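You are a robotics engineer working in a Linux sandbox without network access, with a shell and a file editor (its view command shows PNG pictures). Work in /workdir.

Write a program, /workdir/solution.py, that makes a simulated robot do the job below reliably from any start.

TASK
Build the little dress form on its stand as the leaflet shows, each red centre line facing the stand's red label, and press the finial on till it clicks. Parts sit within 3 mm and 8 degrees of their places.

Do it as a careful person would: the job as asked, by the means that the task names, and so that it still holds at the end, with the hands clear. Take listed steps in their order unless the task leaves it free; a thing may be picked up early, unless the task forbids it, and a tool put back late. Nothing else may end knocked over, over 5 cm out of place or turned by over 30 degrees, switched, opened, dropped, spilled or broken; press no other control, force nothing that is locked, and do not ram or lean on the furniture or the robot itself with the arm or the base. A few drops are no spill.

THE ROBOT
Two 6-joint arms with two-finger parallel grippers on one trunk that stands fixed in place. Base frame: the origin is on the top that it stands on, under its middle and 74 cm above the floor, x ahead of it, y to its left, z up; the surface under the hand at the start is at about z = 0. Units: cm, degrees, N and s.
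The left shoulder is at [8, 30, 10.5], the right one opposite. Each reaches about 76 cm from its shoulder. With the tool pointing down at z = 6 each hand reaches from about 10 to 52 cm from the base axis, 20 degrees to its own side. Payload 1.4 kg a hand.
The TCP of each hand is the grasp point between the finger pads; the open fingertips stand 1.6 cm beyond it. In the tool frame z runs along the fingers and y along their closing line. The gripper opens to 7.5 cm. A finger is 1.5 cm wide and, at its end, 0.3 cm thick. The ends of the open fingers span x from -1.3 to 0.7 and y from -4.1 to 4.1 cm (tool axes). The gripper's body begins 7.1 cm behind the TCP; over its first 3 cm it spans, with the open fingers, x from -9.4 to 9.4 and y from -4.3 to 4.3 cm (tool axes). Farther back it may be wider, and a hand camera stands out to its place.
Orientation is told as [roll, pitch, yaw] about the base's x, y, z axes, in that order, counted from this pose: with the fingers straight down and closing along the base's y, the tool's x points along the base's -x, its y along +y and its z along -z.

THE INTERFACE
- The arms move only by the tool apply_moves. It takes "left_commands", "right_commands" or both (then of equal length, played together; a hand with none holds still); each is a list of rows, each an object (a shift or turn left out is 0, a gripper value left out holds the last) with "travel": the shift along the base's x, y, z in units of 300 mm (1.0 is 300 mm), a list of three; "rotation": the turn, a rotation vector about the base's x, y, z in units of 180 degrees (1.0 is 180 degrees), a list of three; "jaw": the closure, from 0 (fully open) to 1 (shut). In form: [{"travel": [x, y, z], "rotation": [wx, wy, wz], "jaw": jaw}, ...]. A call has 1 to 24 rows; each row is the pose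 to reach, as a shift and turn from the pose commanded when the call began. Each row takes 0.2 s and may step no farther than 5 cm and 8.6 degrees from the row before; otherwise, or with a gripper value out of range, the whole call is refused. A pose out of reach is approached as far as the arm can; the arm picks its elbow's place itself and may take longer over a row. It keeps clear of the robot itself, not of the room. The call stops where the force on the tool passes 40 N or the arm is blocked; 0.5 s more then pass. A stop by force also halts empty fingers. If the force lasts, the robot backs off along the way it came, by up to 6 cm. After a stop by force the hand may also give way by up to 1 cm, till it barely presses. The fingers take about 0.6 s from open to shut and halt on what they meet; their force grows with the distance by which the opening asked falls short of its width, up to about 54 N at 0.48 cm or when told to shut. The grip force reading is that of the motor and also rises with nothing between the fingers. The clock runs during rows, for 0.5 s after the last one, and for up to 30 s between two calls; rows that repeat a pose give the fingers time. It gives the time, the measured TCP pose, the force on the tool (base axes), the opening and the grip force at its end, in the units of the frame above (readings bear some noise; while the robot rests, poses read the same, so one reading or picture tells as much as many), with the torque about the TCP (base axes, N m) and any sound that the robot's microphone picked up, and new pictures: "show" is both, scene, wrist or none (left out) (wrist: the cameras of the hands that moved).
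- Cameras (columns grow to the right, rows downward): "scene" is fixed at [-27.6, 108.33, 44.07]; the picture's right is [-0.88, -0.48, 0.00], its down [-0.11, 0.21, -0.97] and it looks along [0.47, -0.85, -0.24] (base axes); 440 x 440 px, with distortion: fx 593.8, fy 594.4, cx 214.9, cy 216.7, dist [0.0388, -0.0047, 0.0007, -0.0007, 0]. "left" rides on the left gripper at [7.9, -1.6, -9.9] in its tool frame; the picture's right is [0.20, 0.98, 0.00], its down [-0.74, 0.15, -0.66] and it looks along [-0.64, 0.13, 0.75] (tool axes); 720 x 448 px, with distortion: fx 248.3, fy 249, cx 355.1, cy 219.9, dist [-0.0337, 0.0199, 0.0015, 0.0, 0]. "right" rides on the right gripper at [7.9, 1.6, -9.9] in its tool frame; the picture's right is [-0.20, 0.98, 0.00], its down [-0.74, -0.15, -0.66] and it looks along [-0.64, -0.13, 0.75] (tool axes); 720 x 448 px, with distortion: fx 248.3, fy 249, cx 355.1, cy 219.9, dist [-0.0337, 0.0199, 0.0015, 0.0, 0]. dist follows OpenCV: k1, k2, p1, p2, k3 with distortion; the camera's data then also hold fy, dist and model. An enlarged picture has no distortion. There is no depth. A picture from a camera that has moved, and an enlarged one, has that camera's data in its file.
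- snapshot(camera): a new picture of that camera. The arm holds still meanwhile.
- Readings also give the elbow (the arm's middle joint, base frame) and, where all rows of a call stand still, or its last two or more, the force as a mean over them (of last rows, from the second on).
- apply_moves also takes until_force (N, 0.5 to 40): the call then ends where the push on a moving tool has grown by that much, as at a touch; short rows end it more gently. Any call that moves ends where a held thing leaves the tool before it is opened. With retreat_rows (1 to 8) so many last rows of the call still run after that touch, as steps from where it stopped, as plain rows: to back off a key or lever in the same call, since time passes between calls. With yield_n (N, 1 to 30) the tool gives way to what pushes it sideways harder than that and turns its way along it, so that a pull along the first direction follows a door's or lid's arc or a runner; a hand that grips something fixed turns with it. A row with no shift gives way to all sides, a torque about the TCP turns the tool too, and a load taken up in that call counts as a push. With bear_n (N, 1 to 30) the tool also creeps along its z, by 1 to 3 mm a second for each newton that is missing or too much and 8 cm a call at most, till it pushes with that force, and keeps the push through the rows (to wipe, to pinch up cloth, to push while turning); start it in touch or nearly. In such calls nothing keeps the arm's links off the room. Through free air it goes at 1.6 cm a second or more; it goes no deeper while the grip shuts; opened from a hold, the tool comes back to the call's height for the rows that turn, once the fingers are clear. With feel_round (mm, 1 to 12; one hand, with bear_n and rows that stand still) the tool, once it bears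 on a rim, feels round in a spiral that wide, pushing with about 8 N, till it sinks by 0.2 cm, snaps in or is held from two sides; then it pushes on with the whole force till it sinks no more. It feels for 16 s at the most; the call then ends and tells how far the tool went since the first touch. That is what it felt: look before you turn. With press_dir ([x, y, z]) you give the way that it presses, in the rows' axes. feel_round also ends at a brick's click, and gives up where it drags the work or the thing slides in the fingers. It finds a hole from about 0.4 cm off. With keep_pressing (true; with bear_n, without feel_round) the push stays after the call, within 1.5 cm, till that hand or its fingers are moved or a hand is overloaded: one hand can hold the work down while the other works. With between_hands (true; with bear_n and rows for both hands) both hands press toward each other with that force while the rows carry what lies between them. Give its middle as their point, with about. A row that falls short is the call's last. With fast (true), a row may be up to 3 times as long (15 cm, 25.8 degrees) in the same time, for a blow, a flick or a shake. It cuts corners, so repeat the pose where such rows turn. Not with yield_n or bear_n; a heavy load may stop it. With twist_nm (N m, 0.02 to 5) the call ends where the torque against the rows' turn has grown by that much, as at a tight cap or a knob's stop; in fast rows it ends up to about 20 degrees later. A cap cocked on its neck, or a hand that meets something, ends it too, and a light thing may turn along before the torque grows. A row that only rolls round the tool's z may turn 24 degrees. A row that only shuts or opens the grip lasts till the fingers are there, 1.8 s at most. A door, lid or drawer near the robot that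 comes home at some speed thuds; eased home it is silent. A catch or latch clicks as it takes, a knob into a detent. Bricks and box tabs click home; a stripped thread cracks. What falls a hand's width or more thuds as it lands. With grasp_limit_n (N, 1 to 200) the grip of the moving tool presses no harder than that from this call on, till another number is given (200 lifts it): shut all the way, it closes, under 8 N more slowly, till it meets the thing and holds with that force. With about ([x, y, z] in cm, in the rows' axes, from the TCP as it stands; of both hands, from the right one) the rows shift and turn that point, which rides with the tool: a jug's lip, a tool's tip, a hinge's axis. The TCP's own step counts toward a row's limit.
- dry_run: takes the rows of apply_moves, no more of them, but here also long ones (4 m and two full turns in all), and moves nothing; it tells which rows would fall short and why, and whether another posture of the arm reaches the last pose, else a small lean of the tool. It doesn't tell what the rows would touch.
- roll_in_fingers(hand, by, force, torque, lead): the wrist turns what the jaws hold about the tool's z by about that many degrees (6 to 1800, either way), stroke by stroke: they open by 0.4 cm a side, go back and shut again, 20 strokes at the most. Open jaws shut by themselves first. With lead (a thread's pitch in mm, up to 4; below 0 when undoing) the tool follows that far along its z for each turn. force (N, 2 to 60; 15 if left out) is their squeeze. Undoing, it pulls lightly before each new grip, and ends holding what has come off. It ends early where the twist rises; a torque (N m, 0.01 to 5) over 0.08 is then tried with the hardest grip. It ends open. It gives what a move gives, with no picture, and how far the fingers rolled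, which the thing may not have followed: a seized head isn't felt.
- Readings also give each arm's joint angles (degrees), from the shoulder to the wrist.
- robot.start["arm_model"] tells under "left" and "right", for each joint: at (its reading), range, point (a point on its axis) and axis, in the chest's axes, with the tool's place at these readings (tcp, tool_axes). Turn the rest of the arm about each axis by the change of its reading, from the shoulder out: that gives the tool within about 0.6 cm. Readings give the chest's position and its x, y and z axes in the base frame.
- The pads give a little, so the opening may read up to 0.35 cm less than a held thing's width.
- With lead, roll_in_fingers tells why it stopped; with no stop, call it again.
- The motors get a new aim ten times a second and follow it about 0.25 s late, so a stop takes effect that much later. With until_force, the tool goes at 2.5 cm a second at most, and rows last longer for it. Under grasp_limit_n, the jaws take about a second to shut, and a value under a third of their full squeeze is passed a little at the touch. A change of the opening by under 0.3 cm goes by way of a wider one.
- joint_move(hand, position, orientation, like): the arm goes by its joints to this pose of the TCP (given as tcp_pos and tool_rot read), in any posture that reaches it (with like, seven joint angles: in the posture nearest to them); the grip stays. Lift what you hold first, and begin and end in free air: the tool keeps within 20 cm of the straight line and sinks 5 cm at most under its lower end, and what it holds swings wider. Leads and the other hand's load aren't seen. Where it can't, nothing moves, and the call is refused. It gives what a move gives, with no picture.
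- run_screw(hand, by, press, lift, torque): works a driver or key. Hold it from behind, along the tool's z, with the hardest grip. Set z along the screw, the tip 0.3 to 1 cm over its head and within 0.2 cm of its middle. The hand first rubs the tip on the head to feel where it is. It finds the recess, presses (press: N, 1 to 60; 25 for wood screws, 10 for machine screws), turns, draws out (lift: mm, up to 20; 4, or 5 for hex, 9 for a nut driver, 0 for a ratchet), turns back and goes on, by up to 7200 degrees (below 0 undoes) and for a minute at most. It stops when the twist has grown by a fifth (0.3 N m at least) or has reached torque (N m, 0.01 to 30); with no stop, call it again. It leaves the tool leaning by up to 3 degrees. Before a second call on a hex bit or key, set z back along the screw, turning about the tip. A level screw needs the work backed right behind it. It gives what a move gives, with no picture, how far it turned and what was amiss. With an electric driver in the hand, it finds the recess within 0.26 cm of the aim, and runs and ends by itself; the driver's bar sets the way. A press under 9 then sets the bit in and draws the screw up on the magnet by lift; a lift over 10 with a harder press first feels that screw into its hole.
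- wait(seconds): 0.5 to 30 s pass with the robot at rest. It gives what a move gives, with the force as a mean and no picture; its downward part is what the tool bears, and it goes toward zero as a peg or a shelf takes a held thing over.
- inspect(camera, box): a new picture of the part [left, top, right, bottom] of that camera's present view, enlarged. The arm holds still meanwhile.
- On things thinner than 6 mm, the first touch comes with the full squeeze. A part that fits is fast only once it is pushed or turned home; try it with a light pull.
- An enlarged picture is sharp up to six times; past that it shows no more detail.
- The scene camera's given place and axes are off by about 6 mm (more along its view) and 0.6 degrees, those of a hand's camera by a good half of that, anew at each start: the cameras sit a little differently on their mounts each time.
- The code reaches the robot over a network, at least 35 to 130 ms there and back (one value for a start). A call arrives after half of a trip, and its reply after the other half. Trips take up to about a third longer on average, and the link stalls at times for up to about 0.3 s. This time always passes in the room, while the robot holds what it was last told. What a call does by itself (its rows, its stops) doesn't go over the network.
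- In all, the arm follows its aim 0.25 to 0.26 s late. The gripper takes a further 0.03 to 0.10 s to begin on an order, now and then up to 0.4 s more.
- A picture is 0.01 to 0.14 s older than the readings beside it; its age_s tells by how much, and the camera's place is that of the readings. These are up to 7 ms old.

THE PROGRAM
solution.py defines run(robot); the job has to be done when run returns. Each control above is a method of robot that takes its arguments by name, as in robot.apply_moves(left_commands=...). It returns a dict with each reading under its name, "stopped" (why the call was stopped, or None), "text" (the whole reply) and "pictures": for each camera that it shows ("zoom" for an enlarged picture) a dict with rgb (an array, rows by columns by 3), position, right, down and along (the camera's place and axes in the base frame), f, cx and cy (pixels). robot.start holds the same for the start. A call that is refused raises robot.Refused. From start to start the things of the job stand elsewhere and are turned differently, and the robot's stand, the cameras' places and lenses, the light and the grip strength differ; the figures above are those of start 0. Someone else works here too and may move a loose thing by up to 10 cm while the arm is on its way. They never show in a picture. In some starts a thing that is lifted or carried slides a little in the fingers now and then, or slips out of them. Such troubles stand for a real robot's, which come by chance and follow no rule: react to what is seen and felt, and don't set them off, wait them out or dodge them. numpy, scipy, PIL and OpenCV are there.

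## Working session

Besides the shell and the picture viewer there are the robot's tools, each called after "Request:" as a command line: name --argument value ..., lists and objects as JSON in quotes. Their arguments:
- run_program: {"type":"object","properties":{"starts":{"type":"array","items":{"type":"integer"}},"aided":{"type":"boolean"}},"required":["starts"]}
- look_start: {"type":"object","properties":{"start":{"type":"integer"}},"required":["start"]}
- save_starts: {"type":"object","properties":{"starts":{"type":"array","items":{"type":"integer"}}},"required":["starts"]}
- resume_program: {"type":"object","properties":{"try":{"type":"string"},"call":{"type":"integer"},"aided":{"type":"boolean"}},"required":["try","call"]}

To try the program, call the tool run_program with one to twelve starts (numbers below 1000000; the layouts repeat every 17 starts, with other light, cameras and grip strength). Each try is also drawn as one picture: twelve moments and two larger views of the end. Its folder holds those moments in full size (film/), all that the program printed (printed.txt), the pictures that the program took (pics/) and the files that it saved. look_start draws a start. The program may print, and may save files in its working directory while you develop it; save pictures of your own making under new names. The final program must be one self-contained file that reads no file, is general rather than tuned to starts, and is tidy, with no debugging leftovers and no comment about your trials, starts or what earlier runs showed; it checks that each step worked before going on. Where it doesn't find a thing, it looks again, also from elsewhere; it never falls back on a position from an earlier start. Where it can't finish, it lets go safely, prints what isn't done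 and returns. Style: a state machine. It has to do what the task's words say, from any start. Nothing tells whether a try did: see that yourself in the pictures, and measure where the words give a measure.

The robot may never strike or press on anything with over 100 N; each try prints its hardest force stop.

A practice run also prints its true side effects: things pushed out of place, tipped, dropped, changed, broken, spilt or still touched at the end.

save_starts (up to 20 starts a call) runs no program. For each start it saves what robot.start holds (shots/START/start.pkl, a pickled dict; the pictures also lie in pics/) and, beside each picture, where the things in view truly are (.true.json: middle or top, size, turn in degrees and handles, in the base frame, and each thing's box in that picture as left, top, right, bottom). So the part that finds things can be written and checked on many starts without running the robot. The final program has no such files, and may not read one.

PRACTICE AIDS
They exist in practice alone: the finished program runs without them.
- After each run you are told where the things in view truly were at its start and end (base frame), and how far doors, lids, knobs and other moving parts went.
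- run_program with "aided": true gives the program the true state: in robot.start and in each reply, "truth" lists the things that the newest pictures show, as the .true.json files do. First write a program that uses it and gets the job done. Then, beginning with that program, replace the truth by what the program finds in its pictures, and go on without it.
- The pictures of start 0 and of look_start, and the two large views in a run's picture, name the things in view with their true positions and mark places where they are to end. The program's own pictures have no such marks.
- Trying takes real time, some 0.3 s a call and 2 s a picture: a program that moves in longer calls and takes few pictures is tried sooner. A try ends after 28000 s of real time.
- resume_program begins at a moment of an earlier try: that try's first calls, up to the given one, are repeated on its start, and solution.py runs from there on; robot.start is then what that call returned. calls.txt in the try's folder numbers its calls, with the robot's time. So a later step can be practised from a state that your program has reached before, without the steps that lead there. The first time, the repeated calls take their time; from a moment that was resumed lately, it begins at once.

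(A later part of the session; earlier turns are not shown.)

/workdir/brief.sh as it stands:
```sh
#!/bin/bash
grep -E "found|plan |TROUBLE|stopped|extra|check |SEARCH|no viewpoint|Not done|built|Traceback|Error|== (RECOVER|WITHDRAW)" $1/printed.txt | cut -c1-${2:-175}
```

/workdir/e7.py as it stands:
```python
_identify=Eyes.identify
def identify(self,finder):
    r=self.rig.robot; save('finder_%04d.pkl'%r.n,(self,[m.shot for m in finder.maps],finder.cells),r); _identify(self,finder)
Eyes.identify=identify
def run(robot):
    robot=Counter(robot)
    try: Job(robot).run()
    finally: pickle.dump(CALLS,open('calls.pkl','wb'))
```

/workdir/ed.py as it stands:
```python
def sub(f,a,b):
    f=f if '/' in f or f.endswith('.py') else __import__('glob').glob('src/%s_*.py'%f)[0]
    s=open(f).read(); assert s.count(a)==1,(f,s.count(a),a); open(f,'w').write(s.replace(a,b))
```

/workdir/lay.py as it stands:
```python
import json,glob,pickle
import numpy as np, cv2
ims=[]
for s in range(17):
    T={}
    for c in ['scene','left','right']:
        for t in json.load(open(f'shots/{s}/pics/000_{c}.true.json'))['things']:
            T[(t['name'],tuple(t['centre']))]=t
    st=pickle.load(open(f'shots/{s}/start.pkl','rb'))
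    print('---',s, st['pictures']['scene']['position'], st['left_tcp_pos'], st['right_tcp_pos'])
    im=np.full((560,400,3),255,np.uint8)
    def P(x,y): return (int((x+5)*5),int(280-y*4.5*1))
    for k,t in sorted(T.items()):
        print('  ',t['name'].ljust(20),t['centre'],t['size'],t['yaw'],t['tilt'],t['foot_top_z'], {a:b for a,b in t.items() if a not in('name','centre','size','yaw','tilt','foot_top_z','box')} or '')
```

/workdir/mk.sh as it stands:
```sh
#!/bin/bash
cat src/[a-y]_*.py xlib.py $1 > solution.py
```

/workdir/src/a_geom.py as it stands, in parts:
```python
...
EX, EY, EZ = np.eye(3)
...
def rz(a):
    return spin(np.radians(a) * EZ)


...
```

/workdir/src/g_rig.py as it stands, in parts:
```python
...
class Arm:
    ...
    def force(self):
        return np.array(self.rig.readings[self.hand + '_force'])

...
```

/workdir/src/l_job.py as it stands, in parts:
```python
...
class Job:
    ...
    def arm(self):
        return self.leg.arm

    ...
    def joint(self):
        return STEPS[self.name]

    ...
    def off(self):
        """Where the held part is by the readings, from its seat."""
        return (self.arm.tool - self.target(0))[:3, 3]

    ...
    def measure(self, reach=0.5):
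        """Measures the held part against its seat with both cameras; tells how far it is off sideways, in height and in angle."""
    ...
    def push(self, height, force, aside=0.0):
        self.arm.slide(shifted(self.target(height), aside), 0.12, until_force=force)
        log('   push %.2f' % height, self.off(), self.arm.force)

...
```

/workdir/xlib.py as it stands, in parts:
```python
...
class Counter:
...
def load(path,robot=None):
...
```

```bash
cd /workdir && cat > t33.py <<'E'
import pickle,glob,numpy as np
for f in sorted(glob.glob('runs/*/calls.pkl')):
    try: C=pickle.load(open(f,'rb'))
    except Exception as e: print(f,e); continue
    for h in ('left','right'):
        F=np.array([c[3][h+'_force'] for c in C if c[1]=='apply_moves' and h+'_commands' in c[2] and 'until_force' not in c[2]])
        if len(F): print(f,h,len(F),np.percentile(np.abs(F),90,axis=0).round(1),np.abs(F).max(0))
    from collections import Counter
    t=Counter(); n=Counter()
    for c in C: t[c[1]]+=c[4]; n[c[1]]+=1
    print({k:(n[k],round(t[k])) for k in t})
E
python3 t33.py
```

```text
{}
runs/014_start3/calls.pkl left 60 [1.5 1.3 1.7] [2.9 2.4 2.8]
runs/014_start3/calls.pkl right 64 [2.2 2.  3.9] [ 4.9  5.  11.8]Traceback (most recent call last):
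  File "/workdir/t33.py", line 10, in <module>
    for c in C: t[c[1]]+=c[4]; n[c[1]]+=1
                         ~^^^
IndexError: tuple index out of range
```

```bash
cd /workdir && sed -i 's/t\[c\[1\]\]+=c\[4\]/t[c[1]]+=c[4] if len(c)>4 else 0/' t33.py && python3 t33.py; python3 lay.py | grep -vE "board|leaflet" | awk '/^---/{print} !/^---/{ if ($0 !~ / 0 \[0\.[056], /) print}'
```

```text
{}
runs/014_start3/calls.pkl left 60 [1.5 1.3 1.7] [2.9 2.4 2.8]
runs/014_start3/calls.pkl right 64 [2.2 2.  3.9] [ 4.9  5.  11.8]
{'apply_moves': (146, 0), 'wait': (33, 0), 'snapshot': (15, 0), 'inspect': (51, 0)}
runs/015_start3/calls.pkl left 103 [1.8 1.3 2.1] [5.1 2.4 4.2]
runs/015_start3/calls.pkl right 83 [1.7 1.9 1.9] [2.9 3.3 3.2]
{'apply_moves': (218, 0), 'wait': (39, 0), 'snapshot': (19, 0), 'inspect': (59, 0)}
runs/017_start20/calls.pkl left 31 [1.8 1.4 2.3] [4.3 3.1 3.1]
runs/017_start20/calls.pkl right 25 [2.2 2.3 2.1] [3.9 3.3 2.6]
{'apply_moves': (82, 227), 'wait': (38, 42), 'snapshot': (25, 41), 'inspect': (17, 19)}
runs/019_start20/calls.pkl left 108 [1.6 1.3 1.7] [2.9 3.2 4. ]
runs/019_start20/calls.pkl right 72 [1.8 1.5 1.8] [3.4 2.4 3. ]
{'apply_moves': (371, 823), 'wait': (108, 134), 'snapshot': (59, 79), 'inspect': (125, 138)}
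runs/020_start22/calls.pkl left 65 [2.1 2.8 1.9] [3.6 5.5 2.8]
runs/020_start22/calls.pkl right 56 [1.2 1.3 1.6] [1.9 4.2 4.3]
{'apply_moves': (250, 575), 'wait': (84, 118), 'snapshot': (41, 57), 'inspect': (85, 101)}
runs/021_start22/calls.pkl left 32 [1.3 0.9 1. ] [1.6 1.  2.6]
runs/021_start22/calls.pkl right 59 [1.4 1.2 1.9] [2.2 3.2 4.1]
{'apply_moves': (189, 489), 'wait': (50, 72), 'snapshot': (26, 37), 'inspect': (64, 76)}
--- 0 [-27.6  108.33  44.07] [39.8, 29.63, 12.43] [39.61, -29.64, 12.46]
--- 1 [-45.53 106.4   45.49] [39.93, 29.6, 11.41] [39.61, -29.7, 12.13]
   hip section          [42.3, -16.5, 4.0] [9.0, 5.7, 6.8] -103.0 8 [-0.1, 8.0] 
--- 2 [  7.61 -80.1   34.01] [25.0, 48.74, 11.15] [39.85, -29.62, 11.82]
--- 3 [ -62.87 -118.3    76.06] [39.87, 29.62, 11.11] [39.86, -29.62, 11.91]
--- 4 [ -0.32  28.5  133.13] [39.88, 29.62, 10.88] [39.92, -29.6, 11.66]
   waist section        [15.9, 15.1, 2.7] [7.3, 4.8, 4.4] 109.0 12 [-0.2, 5.6] 
--- 5 [  3.75   4.36 103.79] [39.71, 29.65, 11.23] [39.84, -29.61, 11.89]
   form arm             [11.6, -17.2, 1.4] [3.0, 2.7, 7.2] 87.0 91 [-0.4, 3.2] 
--- 6 [ -78.23 -107.56   41.65] [39.77, 29.63, 11.16] [39.88, -29.62, 11.85]
--- 7 [ -69.35 -109.12   69.91] [39.94, 29.64, 12.14] [39.77, -29.61, 11.47]
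   skirt cage           [23.5, 39.4, 1.8] [8.8, 5.6, 3.1] -162.0 7 [-0.2, 3.8] 
--- 8 [  6.66 -21.4  105.11] [39.89, 29.65, 11.95] [39.94, -29.65, 11.02]
   hip section          [47.3, -31.9, 3.9] [9.0, 5.7, 6.8] -67.0 7 [-0.1, 8.0] 
   skirt cage           [13.9, -2.1, 1.8] [8.8, 5.6, 3.1] 121.0 6 [-0.3, 3.8] 
--- 9 [-0.71 -9.6  98.64] [39.73, 29.57, 11.21] [39.83, -29.61, 11.93]
--- 10 [-41.28 102.49  46.22] [39.55, 29.73, 11.7] [39.82, -29.65, 11.92]
   form arm             [33.8, 36.9, 1.3] [3.0, 2.7, 7.2] 177.0 89 [-0.5, 3.2] 
   waist section        [37.9, 33.0, 2.7] [7.3, 4.8, 4.4] -76.0 8 [-0.1, 5.4] 
--- 11 [ 6.71 -8.22 95.42] [39.85, 29.59, 11.24] [39.86, -29.65, 11.91]
   neck section         [15.6, -1.7, 2.3] [3.3, 2.8, 3.9] -124.0 18 [-0.2, 4.8] 
--- 12 [-14.18 -93.76  44.28] [39.58, 29.71, 13.1] [39.92, -29.67, 11.42]
   hip section          [32.5, -48.1, 3.8] [9.0, 5.7, 6.8] 8.0 7 [-0.1, 7.6] 
   skirt cage           [14.2, 20.2, 1.8] [8.8, 5.6, 3.1] 150.0 6 [-0.2, 3.9] 
   waist section        [29.7, 22.8, 2.7] [7.3, 4.8, 4.4] -85.0 8 [0.0, 5.4] 
--- 13 [ 6.25  2.26 99.1 ] [39.75, 29.66, 11.25] [39.9, -29.66, 11.92]
   hip section          [38.0, -37.0, 3.9] [9.0, 5.7, 6.8] -11.0 10 [-0.1, 7.9] 
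   waist section        [14.9, 16.2, 2.6] [7.3, 4.8, 4.4] -179.0 7 [0.0, 5.2] 
--- 14 [ -76.3  -110.29   62.92] [39.77, 29.6, 11.19] [39.87, -29.64, 11.88]
--- 15 [-75.22 111.64  71.37] [39.8, 29.63, 11.24] [39.84, -29.66, 11.91]
--- 16 [ -72.73 -116.76   55.14] [39.68, 29.62, 11.21] [39.88, -29.69, 11.88]
   skirt cage           [13.7, 12.9, 1.8] [8.8, 5.6, 3.1] 11.0 5 [-0.2, 3.8] 
```

```bash
cd /workdir && cp -r src src_bak4 && python3 - <<'E'
from ed import sub
sub('l','''        """Lowers the part into the opening; after a miss it aims a little to one side or another."""
        entry = self.joint.entry
        aside = rz(137 * self.attempts) @ EX * min(0.12, 0.04 * max(0, self.attempts - 1))
        for _ in range(2):
            self.push(entry - 0.35, 12, aside)
            if self.off()[2] < entry - 0.2 or self.arm.force[2] > 3:
                break
        if self.measure()[1] < entry - 0.15:
''','''        """Lowers the part into the opening, with a light push if it sticks; after a miss it aims a little to one side."""
        entry, hanging = self.joint.entry, max(0, self.arm.force[2])
        aside = rz(137 * self.attempts) @ EX * min(0.12, 0.04 * max(0, self.attempts - 1))
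        for _ in range(5):
            self.push(entry - 0.4, 12, aside)
            if self.off()[2] < entry - 0.23 or self.arm.force[2] - hanging > (3 if self.joint.mouth[0] else 7):
                break
        if self.measure()[1] < entry - 0.18:
''')
E
./mk.sh e7.py
```

```text
(no output)
```

Request:
run_program --starts '[27,29]' --aided true

```text
start 27: the program ran to its end; ended at 1128 s after 781 calls; force stops 0; side effects: none; picture: runs/022_start27/film.png
truly, at the start (base frame, cm): square form pole middle [45.6, 11.0, 5.4], turned -90.0 degrees; skirt cage middle [25.1, -14.2, 2.1], turned -45.0 degrees; hip section middle [20.9, -1.7, 4.0], turned -172.0 degrees; waist section middle [37.9, 33.0, 2.7], turned -76.0 degrees; bust section middle [50.2, 31.1, 4.8], turned -131.0 degrees; neck section middle [41.0, 12.6, 2.5], turned -26.0 degrees; form arm middle [22.3, -23.9, 4.2], turned 112.0 degrees; form arm middle [33.8, 36.9, 1.3], turned 177.0 degrees; neck plate middle [40.4, -9.7, 1.0], turned -152.0 degrees; wooden finial middle [42.2, -1.2, 2.1], turned -160.0 degrees; blue project board middle [35.6, -2.0, 1.4], turned -90.0 degrees; small form stand middle [31.6, -2.0, 2.6], turned -90.0 degrees; dress form leaflet middle [65.4, -2.0, 13.3], turned -90.0 degrees
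truly, at the end (base frame, cm): square form pole middle [31.6, -2.0, 6.8], turned -180.0 degrees; skirt cage middle [31.6, -2.0, 8.1], turned -89.0 degrees; hip section middle [31.8, -2.0, 13.0], turned -87.0 degrees; waist section middle [31.6, -2.0, 17.4], turned -86.0 degrees; bust section middle [31.2, -2.0, 22.6], turned -84.0 degrees; neck section middle [31.6, -2.0, 27.5], turned -85.0 degrees; form arm middle [32.2, -7.8, 21.3], turned -84.0 degrees; form arm middle [31.0, 3.8, 21.3], turned 96.0 degrees
aw 60.0 lean 0.0 TRUE d[0.05 0.02 0.01] yaw -108 tilt 0 (own yaw 60)
   at [ 0.01  0.07 -0.07] [-2.3  0.1 -1.1]
   gap 2.1 2.229178842827194
== PRESENT finial call 739 clock 1068.3 real 1570 cpu 132
      refit 0.97 #748 finial [32.06 -1.62 31.52] yaw 110.7 lean 1.2 TRUE d[-0.07  0.05 -0.07] yaw -57 tilt 1 (own yaw 111)
   measure [0.19 2.82 0.82] base 0.63 [ 0.  -1.1 -0.8]
   slid 0.16 0.8
== LINE_UP finial call 748 clock 1082.3 real 1589 cpu 134
   settle [-0.08 -0.04  1.01] [0.9 2.  2.4]
   settle [ 0.02 -0.02  0.97] [ 0.6 -0.3  1. ]
      refit 0.97 #755 finial [31.89 -1.62 29.62] yaw 110.6 lean 0.5 TRUE d[-0.01  0.05  0.02] yaw -57 tilt 0 (own yaw 111)
   measure [0.06 0.93 0.17] base 0.72 [-0.1  0.4  1. ]
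   slid 0.07 0.2
== ENTER finial call 755 clock 1088.1 real 1598 cpu 134
   push 0.27 [-0.14  0.02  0.46] [-0.7  0.9 -1.1]
   push 0.27 [-0.06 -0.01  0.34] [-0.2  0.8  0.9]
      refit 0.97 #760 finial [31.9  -1.69 29.04] yaw 110.6 lean 0.2 TRUE d[-0.   -0.01 -0.05] yaw -57 tilt 0 (own yaw 111)
   measure [0.03 0.37 0.43] base 0.75 [-0.1  0.2  0.5]
   slid 0.05 0.5
== PRESS finial call 760 clock 1092.6 real 1608 cpu 134
   push 0.22 [0.1  0.14 0.22] [1.3 1.  3. ]
   push 0.05 [ 0.11 -0.03  0.23] [1.2 0.8 1.4]
   push -0.20 [0.08 0.11 0.16] [0.7 0.5 1.6]
   [764] extra {'heard': 'snap'}
   push -0.20 [0.02 0.08 0.1 ] [-0.3 -0.6  0.3]
== RELEASE finial call 764 clock 1098.6 real 1620 cpu 134
   eased [-0.05 -0.04  0.07] [-0.7 -1.  -0.2]
== CHECK finial call 768 clock 1103.8 real 1628 cpu 134
      refit 0.91 #770 finial [31.91 -1.67 28.74] yaw -84.0 lean 0.3 TRUE d[ 0.    0.01 -0.05] yaw -57 tilt 0 (own yaw -84)
   check finial [0.01 0.08 0.11] finial [31.91 -1.67 28.74] yaw -84.0 lean 0.3 TRUE d[ 0.    0.01 -0.05] yaw -57 tilt 0 (own yaw -84)
== CHOOSE finial call 770 clock 1103.8 real 1630 cpu 134
== AUDIT finial call 770 clock 1103.8 real 1630 cpu 134
      refit 0.89 #775 arm [32.42 -7.5  17.66] yaw -89.2 lean 4.4 TRUE d[ 0.07  0.08 -0.03] yaw -84 tilt 5 (own yaw -89)
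   check first arm [0.31 0.03 6.64] arm [32.42 -7.5  17.66] yaw -89.2 lean 4.4 TRUE d[ 0.07  0.08 -0.03] yaw -84 tilt 5 (own yaw -89)
      refit 0.64 #780 arm [31.37  4.19 17.68] yaw 90.3 lean 4.8 TRUE d[ 0.02  0.04 -0.01] yaw 96 tilt 5 (own yaw 90)
   check second arm [0.14 0.08 7.35] arm [31.37  4.19 17.68] yaw 90.3 lean 4.8 TRUE d[ 0.02  0.04 -0.01] yaw 96 tilt 5 (own yaw 90)
== WITHDRAW finial call 780 clock 1123.7 real 1654 cpu 136
The form is built and the finial has clicked.

start 29: the program ran to its end; ended at 1666 s after 994 calls; force stops 0; side effects: none; picture: runs/022_start29/film.png
truly, at the start (base frame, cm): square form pole middle [45.6, 1.0, 5.4], turned -90.0 degrees; skirt cage middle [14.2, 20.2, 1.8], turned 150.0 degrees; hip section middle [32.5, -48.1, 3.8], turned 8.0 degrees; waist section middle [29.7, 22.8, 2.7], turned -85.0 degrees; bust section middle [47.5, 15.2, 4.8], turned -85.0 degrees; neck section middle [43.1, -13.2, 2.5], turned 157.0 degrees; form arm middle [7.1, -13.6, 3.6], turned 81.0 degrees; form arm middle [16.8, 12.3, 4.2], turned -91.0 degrees; neck plate middle [46.9, -42.4, 1.0], turned 65.0 degrees; wooden finial middle [7.8, -4.5, 1.5], turned -55.0 degrees; blue project board middle [35.6, -12.0, 1.4], turned -90.0 degrees; small form stand middle [31.6, -12.0, 2.6], turned -90.0 degrees; dress form leaflet middle [65.4, -12.0, 13.3], turned -90.0 degrees; teal project board middle [36.7, -12.0, -19.1], turned -90.0 degrees
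truly, at the end (base frame, cm): square form pole middle [31.6, -12.0, 6.8], turned 180.0 degrees; skirt cage middle [31.6, -12.0, 8.1], turned 88.0 degrees; hip section middle [31.8, -12.0, 13.0], turned -90.0 degrees; waist section middle [31.6, -12.0, 17.4], turned -90.0 degrees; bust section middle [40.1, -6.4, 3.5], turned -90.0 degrees; neck section middle [49.1, -5.6, 2.0], turned 53.0 degrees; form arm middle [40.4, -14.0, 2.0], turned -88.0 degrees; form arm middle [31.9, 18.0, 4.2], turned 151.0 degrees; neck plate middle [49.8, -6.2, 2.1], turned -127.0 degrees; wooden finial middle [51.3, -7.3, 2.0], turned -127.0 degrees; blue denim shorts middle [16.7, 77.0, 0.5], its own corners (two of the hem, then the upper outer ends) [[40.5, 108.6, 1.3], [40.4, 45.4, 0.8], [-7.4, 57.2, 0.8], [-7.4, 96.5, 1.7]], the middle of its top edge [-7.5, 77.0, 0.4], 100% lying open; small form stand middle [31.6, -12.0, 2.6], turned -90.0 degrees
.06] yaw -90 tilt 0 (own yaw -90)
== CHOOSE second arm call 956 clock 1592.7 real 2515 cpu 529
   plan second arm 4 left grip yaw -158 tilt 44 w 2.5 FINAL [32.46 -5.47 17.75] yaw 91.2 lean 0.4
== PRESENT second arm call 956 clock 1592.7 real 2516 cpu 530
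      refit 0.60 #966 arm [32.85 -5.84 21.18] yaw 97.1 lean 2.2 TRUE d[-0.09  0.05  0.19] yaw 111 tilt 1 (own yaw 97)
   measure [0.14 3.5  9.51] base 0.08 [ 0.5 -0.4 -0.2]
TROUBLE Trouble('the bust has moved')
== RECOVER second arm call 966 clock 1608.2 real 2538 cpu 532
== CHOOSE second arm call 967 clock 1609.8 real 2540 cpu 532
== SEARCH second arm call 967 clock 1609.8 real 2540 cpu 532
      find bust False [0.25 0.17 0.21]
      find bust True [0.25 0.17 0.21 0.59 0.25 0.23 0.23 0.24 0.23]
   found bust bust [36.26 -5.9   3.08] yaw -93.7 lean 89.5 TRUE d[-0.02 -0.03  0.02] yaw -90 tilt 90 (own yaw -94)
== CHOOSE second arm call 977 clock 1631.9 real 2578 cpu 542
   plan second arm -inf left grip yaw -164 tilt 44 w 2.5 stage [31.93 18.47  0.6 ] yaw 140.0 lean 0.0
== SET_DOWN second arm call 977 clock 1631.9 real 2579 cpu 543
      refit 0.84 #982 arm [31.87 18.43  6.62] yaw 143.4 lean 1.2 TRUE d[ 0.09 -0.04  0.01] yaw 154 tilt 1 (own yaw 143)
   slid 0.19 3.5
   down [0.01 0.12 0.05] [-2.5  2.6  0.8]
      refit 0.64 #989 arm [32.   18.69  0.59] yaw 139.3 lean 0.3 TRUE d[ 0.03  0.02 -0.01] yaw 151 tilt 0 (own yaw 139)
== CHOOSE second arm call 989 clock 1654.7 real 2610 cpu 543
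   plan bust 4 None
TROUBLE Trouble('there is no way to take the bust')
== RECOVER second arm call 989 clock 1654.7 real 2611 cpu 544
== CHOOSE second arm call 990 clock 1656.8 real 2612 cpu 544
   plan bust 4 None
TROUBLE Trouble('there is no way to take the bust')
== RECOVER second arm call 990 clock 1656.8 real 2613 cpu 545
== CHOOSE second arm call 991 clock 1658.6 real 2614 cpu 545
   plan bust 4 None
TROUBLE Trouble('there is no way to take the bust')
== RECOVER second arm call 991 clock 1658.6 real 2615 cpu 545
== CHOOSE second arm call 992 clock 1660.5 real 2617 cpu 545
   plan bust 4 None
TROUBLE Trouble('there is no way to take the bust')
== RECOVER second arm call 992 clock 1660.5 real 2618 cpu 546
== CHOOSE second arm call 993 clock 1662.3 real 2619 cpu 546
== PUT_AWAY second arm call 993 clock 1662.3 real 2619 cpu 546
== LOWER second arm call 993 clock 1662.3 real 2619 cpu 546
== WITHDRAW second arm call 993 clock 1662.3 real 2619 cpu 546
Not done: bust, second arm not in place (there is no way to take the bust).
```

```bash
cd /workdir && ./brief.sh runs/022_start27 | cut -c1-150; echo; ./brief.sh runs/022_start29 | cut -c1-170
```

```text
   found stand stand [31.91 -1.67  0.67] yaw -90.1 lean 0.4 TRUE d[0.02 0.02 0.04] yaw -90 tilt 0 (own yaw -90)
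   found holder holder [45.94 11.31  0.63] yaw 0.1 lean 0.8
   found hip hip [21.23 -1.18  0.61] yaw -171.2 lean 0.1 TRUE d[0.05 0.04 0.01] yaw -172 tilt 0 (own yaw -171)
   found bust bust [51.   31.16  0.59] yaw -131.4 lean 0.7 TRUE d[ 0.1   0.02 -0.  ] yaw -131 tilt 0 (own yaw -131)
   found waist waist [38.27 33.05  0.48] yaw -75.8 lean 7.6 TRUE d[ 0.01  0.01 -0.05] yaw -76 tilt 8 (own yaw -76)
   found cage cage [ 25.39 -13.85   0.62] yaw 135.2 lean 0.1 TRUE d[-0.    0.02  0.02] yaw -45 tilt 0 (own yaw 135)
   found pole pole [45.92 11.32  0.54] yaw 90.0 lean 0.1 TRUE d[ 0.01  0.01 -0.06] yaw -90 tilt 0 (own yaw 90)
   found first arm arm [ 22.5  -23.28   0.65] yaw 126.1 lean 0.4 TRUE d[0.1  0.04 0.06] yaw 112 tilt 0 (own yaw 126)
   found neck neck [41.34 12.87  0.61] yaw -27.7 lean 0.7 TRUE d[ 0.02 -0.02  0.04] yaw -26 tilt 0 (own yaw -28)
   found finial finial [42.5  -0.85  0.65] yaw 7.0 lean 0.1 TRUE d[0.   0.04 0.06] yaw -160 tilt 0 (own yaw 7)
   found plate plate [40.71 -9.37  0.59] yaw -6.9 lean 0.7 TRUE d[ 0.02  0.02 -0.01] yaw -152 tilt 0 (own yaw -7)
   found second arm arm [33.63 33.68  1.06] yaw -171.7 lean 89.5 TRUE d[-0.    0.03 -0.2 ] yaw 177 tilt 89 (own yaw -172)
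   plan plate -inf right grip yaw 30 tilt 10 w 3.0 stage [ 41.88 -21.69   0.6 ] yaw 0.0 lean 0.0
   plan finial -inf right grip yaw -75 tilt 10 w 2.2 stage [ 31.87 -31.68   0.6 ] yaw 60.0 lean 0.0
   plan pole 4 left grip yaw -90 tilt 20 w 0.9 FINAL [31.91 -1.67  2.06] yaw -0.1 lean 0.4
   check pole [ 0.04 -0.01  0.7 ] pole [32.03 -1.57  1.98] yaw -90.2 lean 0.3 TRUE d[ 0.11  0.1  -0.02] yaw 179 tilt 0 (own yaw -90)
   plan cage 4 right grip yaw 0 tilt 20 w 5.4 FINAL [32.01 -1.58  6.58] yaw 89.8 lean 0.3
   check cage [0.03 0.02 1.24] cage [31.99 -1.66  6.58] yaw -91.6 lean 0.2 TRUE d[ 0.08  0.02 -0.02] yaw -92 tilt 0 (own yaw -92)
   plan hip 4 left grip yaw 90 tilt 40 w 2.4 FINAL [31.95 -1.67  9.54] yaw -90.4 lean 0.1
   check hip [0.07 0.04 0.63] hip [31.93 -1.56  9.57] yaw -90.4 lean 0.3 TRUE d[ 0.    0.1  -0.03] yaw -91 tilt 0 (own yaw -90)
   plan waist 4 left grip yaw 90 tilt 45 w 2.4 FINAL [31.94 -1.6  15.2 ] yaw -90.4 lean 0.3
   check waist [ 0.03 -0.03  0.45] waist [31.97 -1.65 15.18] yaw -90.5 lean 0.1 TRUE d[ 0.05  0.03 -0.03] yaw -91 tilt 0 (own yaw -90)
   plan bust 4 left grip yaw 90 tilt 60 w 1.3 FINAL [31.98 -1.65 18.4 ] yaw -90.5 lean 0.1
   check bust [ 0.06 -0.03  0.82] bust [31.96 -1.64 18.32] yaw -92.3 lean 0.2 TRUE d[ 0.05  0.08 -0.07] yaw -92 tilt 0 (own yaw -92)
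   plan first arm 4 right grip yaw 180 tilt 40 w 2.7 FINAL [31.71 -8.   17.71] yaw -92.3 lean 0.2
TROUBLE Trouble('the first arm has slid in the fingers')
== RECOVER first arm call 375 clock 540.3 real 812 cpu 74
   plan first arm 4 right grip yaw -172 tilt 38 w 2.4 stage [ 46.87 -31.7    0.6 ] yaw 180.0 lean 0.0
   plan first arm 99 right grip yaw 180 tilt 45 w 2.7 FINAL [31.77 -8.04 17.67] yaw -92.2 lean 0.1
   check first arm [0.07 0.05 2.29] arm [31.78 -8.07 17.6 ] yaw -93.6 lean 2.3 TRUE d[ 0.02 -0.01  0.01] yaw -92 tilt 2 (own yaw -94)
   plan second arm 4 left grip yaw -105 tilt 55 w 3.0 stage [46.92 23.3   0.6 ] yaw 100.0 lean 0.0
   plan second arm 99 left grip yaw 180 tilt 50 w 2.7 FINAL [32.19  4.5  17.78] yaw 88.2 lean 0.9
   plan second arm 4 left grip yaw -167 tilt 40 w 2.6 FINAL [32.19  4.5  17.78] yaw 88.2 lean 0.9
   plan second arm 4 left grip yaw -155 tilt 35 w 2.4 FINAL [32.19  4.5  17.78] yaw 88.2 lean 0.9
   check second arm [0.07 0.1  4.59] arm [32.17  4.28 17.7 ] yaw 89.8 lean 4.2 TRUE d[0.08 0.1  0.01] yaw 89 tilt 4 (own yaw 90)
   plan neck 4 left grip yaw 15 tilt 45 w 2.7 FINAL [32.02 -1.71 25.58] yaw -91.5 lean 0.2
TROUBLE Trouble('the neck has slid in the fingers')
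== RECOVER neck call 570 clock 807.4 real 1173 cpu 94
   plan neck 4 left grip yaw 24 tilt 45 w 2.5 stage [26.92 18.32  0.6 ] yaw -60.0 lean 0.0
TROUBLE Trouble('the left arm was held up on its way (None)')
== RECOVER neck call 575 clock 824.8 real 1202 cpu 98
   plan neck 4 left grip yaw 24 tilt 45 w 2.5 stage [26.92 18.32  0.6 ] yaw -60.0 lean 0.0
   plan neck 99 right grip yaw 105 tilt 45 w 2.6 FINAL [33.19 -2.91 25.45] yaw -83.1 lean 5.5
TROUBLE Trouble('the bust has moved')
== RECOVER neck call 613 clock 886.0 real 1291 cpu 105
== SEARCH neck call 614 clock 887.9 real 1293 cpu 105
   found stand stand [31.94 -1.69  0.64] yaw -89.8 lean 0.5 TRUE d[ 0.06 -0.02  0.01] yaw -90 tilt 0 (own yaw -90)
   plan neck 4 right grip yaw 106 tilt 45 w 2.7 FINAL [32.66 -3.31 25.52] yaw -82.1 lean 6.1
TROUBLE Trouble('the bust has moved')
== RECOVER neck call 634 clock 927.0 real 1366 cpu 117
== SEARCH neck call 636 clock 929.7 real 1369 cpu 117
   found stand stand [31.94 -1.69  0.64] yaw -89.8 lean 0.5 TRUE d[ 0.06 -0.02  0.01] yaw -90 tilt 0 (own yaw -90)
   plan neck 4 right grip yaw 106 tilt 45 w 2.7 FINAL [32.33 -2.88 25.48] yaw -80.4 lean 6.2
   check neck [ 0.01 -0.    0.33] neck [31.87 -1.63 25.51] yaw -84.4 lean 0.2 TRUE d[-0.03  0.05 -0.05] yaw -84 tilt 0 (own yaw -84)
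   plan plate 4 right grip yaw 15 tilt 45 w 3.0 FINAL [31.87 -1.63 27.92] yaw 35.6 lean 0.2
   check plate [0.05 0.03 0.04] plate [31.86 -1.7  27.94] yaw -84.0 lean 0.4 TRUE d[-0.04 -0.02 -0.06] yaw -109 tilt 0 (own yaw -84)
   plan finial 4 right grip yaw -60 tilt 45 w 2.2 FINAL [31.83 -1.66 28.71] yaw 111.3 lean 0.4
   [764] extra {'heard': 'snap'}
   check finial [0.01 0.08 0.11] finial [31.91 -1.67 28.74] yaw -84.0 lean 0.3 TRUE d[ 0.    0.01 -0.05] yaw -57 tilt 0 (own yaw -84)
   check first arm [0.31 0.03 6.64] arm [32.42 -7.5  17.66] yaw -89.2 lean 4.4 TRUE d[ 0.07  0.08 -0.03] yaw -84 tilt 5 (own yaw -89)
   check second arm [0.14 0.08 7.35] arm [31.37  4.19 17.68] yaw 90.3 lean 4.8 TRUE d[ 0.02  0.04 -0.01] yaw 96 tilt 5 (own yaw 90)
== WITHDRAW finial call 780 clock 1123.7 real 1654 cpu 136
The form is built and the finial has clicked.

   [13] extra {'left hand out of reach, approached as far as the arm can': 'row 10 (row 10: joint 4 at its end (1 is at the shoulder); short by 0.3 cm and 3.0 degrees)'}
   found holder holder [46.02  1.47  0.59] yaw 89.3 lean 0.6
   found first arm arm [  7.57 -12.9   -0.02] yaw 77.2 lean 0.2 TRUE d[ 0.03 -0.04 -0.02] yaw 81 tilt 0 (own yaw 77)
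   found finial finial [ 8.15 -4.11  0.02] yaw -6.6 lean 0.2 TRUE d[-0.02 -0.04  0.03] yaw -55 tilt 0 (own yaw -7)
   found waist waist [30.06 23.04  0.55] yaw -85.1 lean 7.7 TRUE d[0.   0.07 0.02] yaw -85 tilt 8 (own yaw -85)
   found pole pole [46.1   1.43  0.51] yaw -2.2 lean 0.9 TRUE d[ 0.07 -0.04 -0.09] yaw -90 tilt 0 (own yaw -2)
   found plate plate [13.57 32.22 -0.01] yaw 0.0 lean 0.0 TRUE d[-33.63  74.19  -0.61] yaw 65 tilt 0 (own yaw -0)
   found second arm arm [17.2  12.47  0.58] yaw -90.8 lean 0.4 TRUE d[ 0.04  0.06 -0.02] yaw -91 tilt 0 (own yaw -91)
== SEARCH None call 73 clock 195.7 real 543 cpu 337
   found bust bust [48.32 15.77  0.66] yaw -85.4 lean 1.0 TRUE d[ 0.03 -0.02  0.06] yaw -85 tilt 0 (own yaw -85)
   found neck neck [ 43.49 -12.69   0.59] yaw 145.7 lean 0.1 TRUE d[-0.    0.03  0.03] yaw 157 tilt 0 (own yaw 146)
   found cage cage [14.67 20.72  0.4 ] yaw 150.9 lean 5.7 TRUE d[0.01 0.04 0.1 ] yaw 150 tilt 6 (own yaw 151)
   found stand stand [ 31.97 -11.55   0.69] yaw -90.6 lean 0.8 TRUE d[0.   0.   0.07] yaw -90 tilt 0 (own yaw -91)
TROUBLE Trouble('hip not found')
== RECOVER None call 116 clock 328.5 real 723 cpu 378
== SEARCH None call 117 clock 346.0 real 736 cpu 378
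   found hip hip [ 33.09 -47.46   0.25] yaw 6.8 lean 7.0 TRUE d[ 0.13 -0.08 -0.15] yaw 8 tilt 7 (own yaw 7)
   plan neck -inf right grip yaw 135 tilt 10 w 2.7 stage [ 32.03 -36.53   0.6 ] yaw -140.0 lean 0.0
   plan neck -inf right grip yaw 120 tilt 10 w 2.7 stage [ 37.02 -31.52   0.6 ] yaw -120.0 lean 0.0
   plan pole 4 left grip yaw 0 tilt 30 w 0.9 FINAL [ 31.98 -11.53   2.08] yaw -90.6 lean 0.8
   check pole [ 0.   -0.02  0.31] pole [ 32.16 -11.44   1.94] yaw -89.1 lean 0.2 TRUE d[ 0.17  0.1  -0.06] yaw -178 tilt 0 (own yaw -89)
   plan cage 4 right grip yaw -12 tilt 40 w 5.6 FINAL [ 32.15 -11.43   6.54] yaw 90.9 lean 0.2
== SEARCH cage call 225 clock 507.9 real 933 cpu 390
   found plate plate [ 47.31 -41.95   0.62] yaw 6.7 lean 0.3 TRUE d[-0.02 -0.04  0.02] yaw 65 tilt 0 (own yaw 7)
   plan cage 4 right grip yaw -12 tilt 40 w 5.6 FINAL [ 32.15 -11.43   6.54] yaw 90.9 lean 0.2
   check cage [0.02 0.02 0.23] cage [ 32.01 -11.51   6.62] yaw -92.3 lean 0.2 TRUE d[0.02 0.01 0.02] yaw 88 tilt 0 (own yaw -92)
   plan hip 4 right grip yaw 0 tilt 10 w 1.1 stage [ 27.03 -36.54   0.6 ] yaw -120.0 lean 0.0
   plan hip 99 right grip yaw 90 tilt 20 w 2.4 FINAL [ 32.   -11.5    9.58] yaw -92.4 lean 0.0
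   check hip [0.14 0.07 1.28] hip [ 32.1  -11.66   9.54] yaw -90.2 lean 0.1 TRUE d[ 0.08 -0.12 -0.06] yaw -90 tilt 0 (own yaw -90)
   plan waist 4 left grip yaw 0 tilt 45 w 1.1 FINAL [ 32.1  -11.65  15.17] yaw -90.2 lean 0.1
   check waist [0.02 0.02 0.36] waist [ 32.15 -11.47  15.13] yaw -89.6 lean 0.2 TRUE d[ 0.13  0.06 -0.08] yaw -90 tilt 0 (own yaw -90)
   plan bust 4 left grip yaw 0 tilt 55 w 0.9 FINAL [ 32.14 -11.47  18.35] yaw -89.6 lean 0.2
   check bust [ 0.05 -0.01  0.68] bust [ 32.07 -11.61  18.32] yaw -89.2 lean 0.1 TRUE d[ 0.07 -0.09 -0.07] yaw -89 tilt 0 (own yaw -89)
   plan first arm 4 right grip yaw 0 tilt 0 w 2.7 stage [ 32.04 -41.53   0.6 ] yaw -120.0 lean 0.0
   [505] extra {'heard': 'thud', 'stopped in row 20 (right hand)': 'the held thing left the tool; the commanded pose is now the measured one'}
   [505] stopped: stopped in row 20 (right hand): the held thing left the tool; the commanded pose is now the measured one
TROUBLE Trouble('the part has left the fingers')
== RECOVER first arm call 505 clock 906.5 real 1450 cpu 419
== SEARCH first arm call 506 clock 908.3 real 1451 cpu 419
   found first arm arm [ 15.71 -14.77   1.74] yaw 39.0 lean 90.4 TRUE d[-0.15 -0.02  0.08] yaw 118 tilt 91 (own yaw 39)
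   plan first arm 99 left grip yaw 165 tilt 85 w 2.5 stage [30.55  3.68  1.77] yaw -161.0 lean 90.4
   plan first arm 99 left grip yaw -15 tilt 55 w 2.6 stage [26.95  8.46  0.6 ] yaw -100.0 lean 0.0
   plan first arm 99 right grip yaw 167 tilt 55 w 2.6 FINAL [ 32.16 -17.98  17.68] yaw -89.2 lean 0.1
   check first arm [0.07 0.03 1.77] arm [ 32.15 -18.04  17.61] yaw -90.8 lean 1.6 TRUE d[0.05 0.01 0.02] yaw -90 tilt 2 (own yaw -91)
   plan second arm 4 right grip yaw 180 tilt 10 w 2.7 stage [ 22.01 -26.55   0.6 ] yaw 120.0 lean 0.0
   plan second arm 99 left grip yaw 180 tilt 45 w 2.7 FINAL [32.   -5.45 17.77] yaw 90.7 lean 0.8
   check second arm [0.06 0.03 2.41] arm [31.85 -5.48 17.74] yaw 93.1 lean 0.2 TRUE d[-0.   -0.16  0.04] yaw 91 tilt 1 (own yaw 93)
   plan neck 4 right grip yaw 120 tilt 40 w 2.7 FINAL [ 31.96 -11.82  25.55] yaw -89.1 lean 0.6
   check neck [ 0.03 -0.    0.31] neck [ 32.09 -11.67  25.52] yaw -89.3 lean 0.4 TRUE d[ 0.09 -0.15 -0.04] yaw -90 tilt 0 (own yaw -89)
   plan plate 4 right grip yaw -30 tilt 40 w 3.0 FINAL [ 32.07 -11.67  27.93] yaw 60.7 lean 0.4
   check plate [0.02 0.03 0.25] plate [ 32.1  -11.64  27.94] yaw -89.0 lean 0.4 TRUE d[ 0.01 -0.11 -0.06] yaw 119 tilt 0 (own yaw -89)
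   plan finial 4 right grip yaw 120 tilt 45 w 2.2 FINAL [ 32.09 -11.66  28.71] yaw -89.0 lean 0.3
   [814] extra {'right hand out of reach, approached as far as the arm can': "row 3 (row 3: the arm would meet the robot's body; short by 0.4 cm and 0.0 degrees)"}
   [815] extra {'right hand out of reach, approached as far as the arm can': "row 1 (row 1: the arm would meet the robot's body; short by 0.4 cm and 0.0 degrees)"}
   [816] extra {'right hand out of reach, approached as far as the arm can': "row 1 (row 1: the arm would meet the robot's body; short by 0.4 cm and 0.0 degrees)"}
   [817] extra {'right hand out of reach, approached as far as the arm can': "row 1 (row 1: the arm would meet the robot's body; short by 0.3 cm and 0.0 degrees)"}
   [818] extra {'right hand out of reach, approached as far as the arm can': "row 1 (row 1: the arm would meet the robot's body; short by 0.6 cm and 0.0 degrees)"}
   [819] extra {'right hand out of reach, approached as far as the arm can': "row 1 (row 1: the arm would meet the robot's body; short by 0.4 cm and 0.0 degrees)"}
   [820] extra {'right hand out of reach, approached as far as the arm can': "row 1 (row 1: the arm would meet the robot's body; short by 0.4 cm and 0.0 degrees)"}
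   [821] extra {'right hand out of reach, approached as far as the arm can': "row 1 (row 1: the arm would meet the robot's body; short by 0.4 cm and 0.0 degrees)"}
TROUBLE Trouble('the fingers missed the finial')
== RECOVER finial call 822 clock 1384.9 real 2111 cpu 490
   plan finial 4 right grip yaw 150 tilt 45 w 2.2 FINAL [ 32.09 -11.66  28.71] yaw -119.0 lean 0.3
   [863] extra {'heard': 'snap'}
   check finial [0.01 0.11 0.2 ] finial [ 32.08 -11.72  28.77] yaw -88.9 lean 0.4 TRUE d[ 0.09 -0.1  -0.02] yaw -167 tilt 0 (own yaw -89)
   check first arm [ 0.28 -0.03  4.24] arm [ 32.17 -17.39  17.54] yaw -89.0 lean 4.2 TRUE d[ 0.26  0.12 -0.14] yaw -90 tilt 5 (own yaw -89)
   check second arm [ 0.45 -0.09  3.55] arm [32.11 -5.81 17.53] yaw 91.7 lean 3.2 TRUE d[ 0.32 -0.22 -0.15] yaw 90 tilt 5 (own yaw 92)
   plan second arm 4 left grip yaw 180 tilt 45 w 2.7 FINAL [31.95 -5.22 17.71] yaw 90.5 lean 0.2
TROUBLE Trouble('the bust has moved')
== RECOVER second arm call 903 clock 1492.3 real 2289 cpu 502
== SEARCH second arm call 904 clock 1494.0 real 2291 cpu 502
   found stand stand [ 32.   -11.5    0.67] yaw -89.6 lean 0.6 TRUE d[0.03 0.04 0.04] yaw -90 tilt 0 (own yaw -90)
   plan second arm 4 left grip yaw -159 tilt 44 w 2.5 FINAL [32.48 -5.16 17.77] yaw 85.7 lean 0.5
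TROUBLE Trouble('the bust has moved')
== RECOVER second arm call 924 clock 1531.1 real 2369 cpu 512
== SEARCH second arm call 925 clock 1532.7 real 2371 cpu 512
   found stand stand [ 32.   -11.5    0.67] yaw -89.6 lean 0.6 TRUE d[0.04 0.05 0.04] yaw -90 tilt 0 (own yaw -90)
   plan second arm 4 left grip yaw -159 tilt 44 w 2.5 FINAL [32.84 -5.37 17.73] yaw 86.5 lean 0.6
TROUBLE Trouble('the bust has moved')
== RECOVER second arm call 945 clock 1570.1 real 2466 cpu 522
== SEARCH second arm call 946 clock 1571.8 real 2469 cpu 522
   [951] extra {'heard': 'thud, thud'}
   found stand stand [ 32.   -11.52   0.69] yaw -89.7 lean 0.5 TRUE d[0.03 0.03 0.06] yaw -90 tilt 0 (own yaw -90)
   plan second arm 4 left grip yaw -158 tilt 44 w 2.5 FINAL [32.46 -5.47 17.75] yaw 91.2 lean 0.4
TROUBLE Trouble('the bust has moved')
== RECOVER second arm call 966 clock 1608.2 real 2538 cpu 532
== SEARCH second arm call 967 clock 1609.8 real 2540 cpu 532
   found bust bust [36.26 -5.9   3.08] yaw -93.7 lean 89.5 TRUE d[-0.02 -0.03  0.02] yaw -90 tilt 90 (own yaw -94)
   plan second arm -inf left grip yaw -164 tilt 44 w 2.5 stage [31.93 18.47  0.6 ] yaw 140.0 lean 0.0
   plan bust 4 None
TROUBLE Trouble('there is no way to take the bust')
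== RECOVER second arm call 989 clock 1654.7 real 2611 cpu 544
   plan bust 4 None
TROUBLE Trouble('there is no way to take the bust')
== RECOVER second arm call 990 clock 1656.8 real 2613 cpu 545
   plan bust 4 None
TROUBLE Trouble('there is no way to take the bust')
== RECOVER second arm call 991 clock 1658.6 real 2615 cpu 545
   plan bust 4 None
TROUBLE Trouble('there is no way to take the bust')
== RECOVER second arm call 992 clock 1660.5 real 2618 cpu 546
== WITHDRAW second arm call 993 clock 1662.3 real 2619 cpu 546
Not done: bust, second arm not in place (there is no way to take the bust).
```

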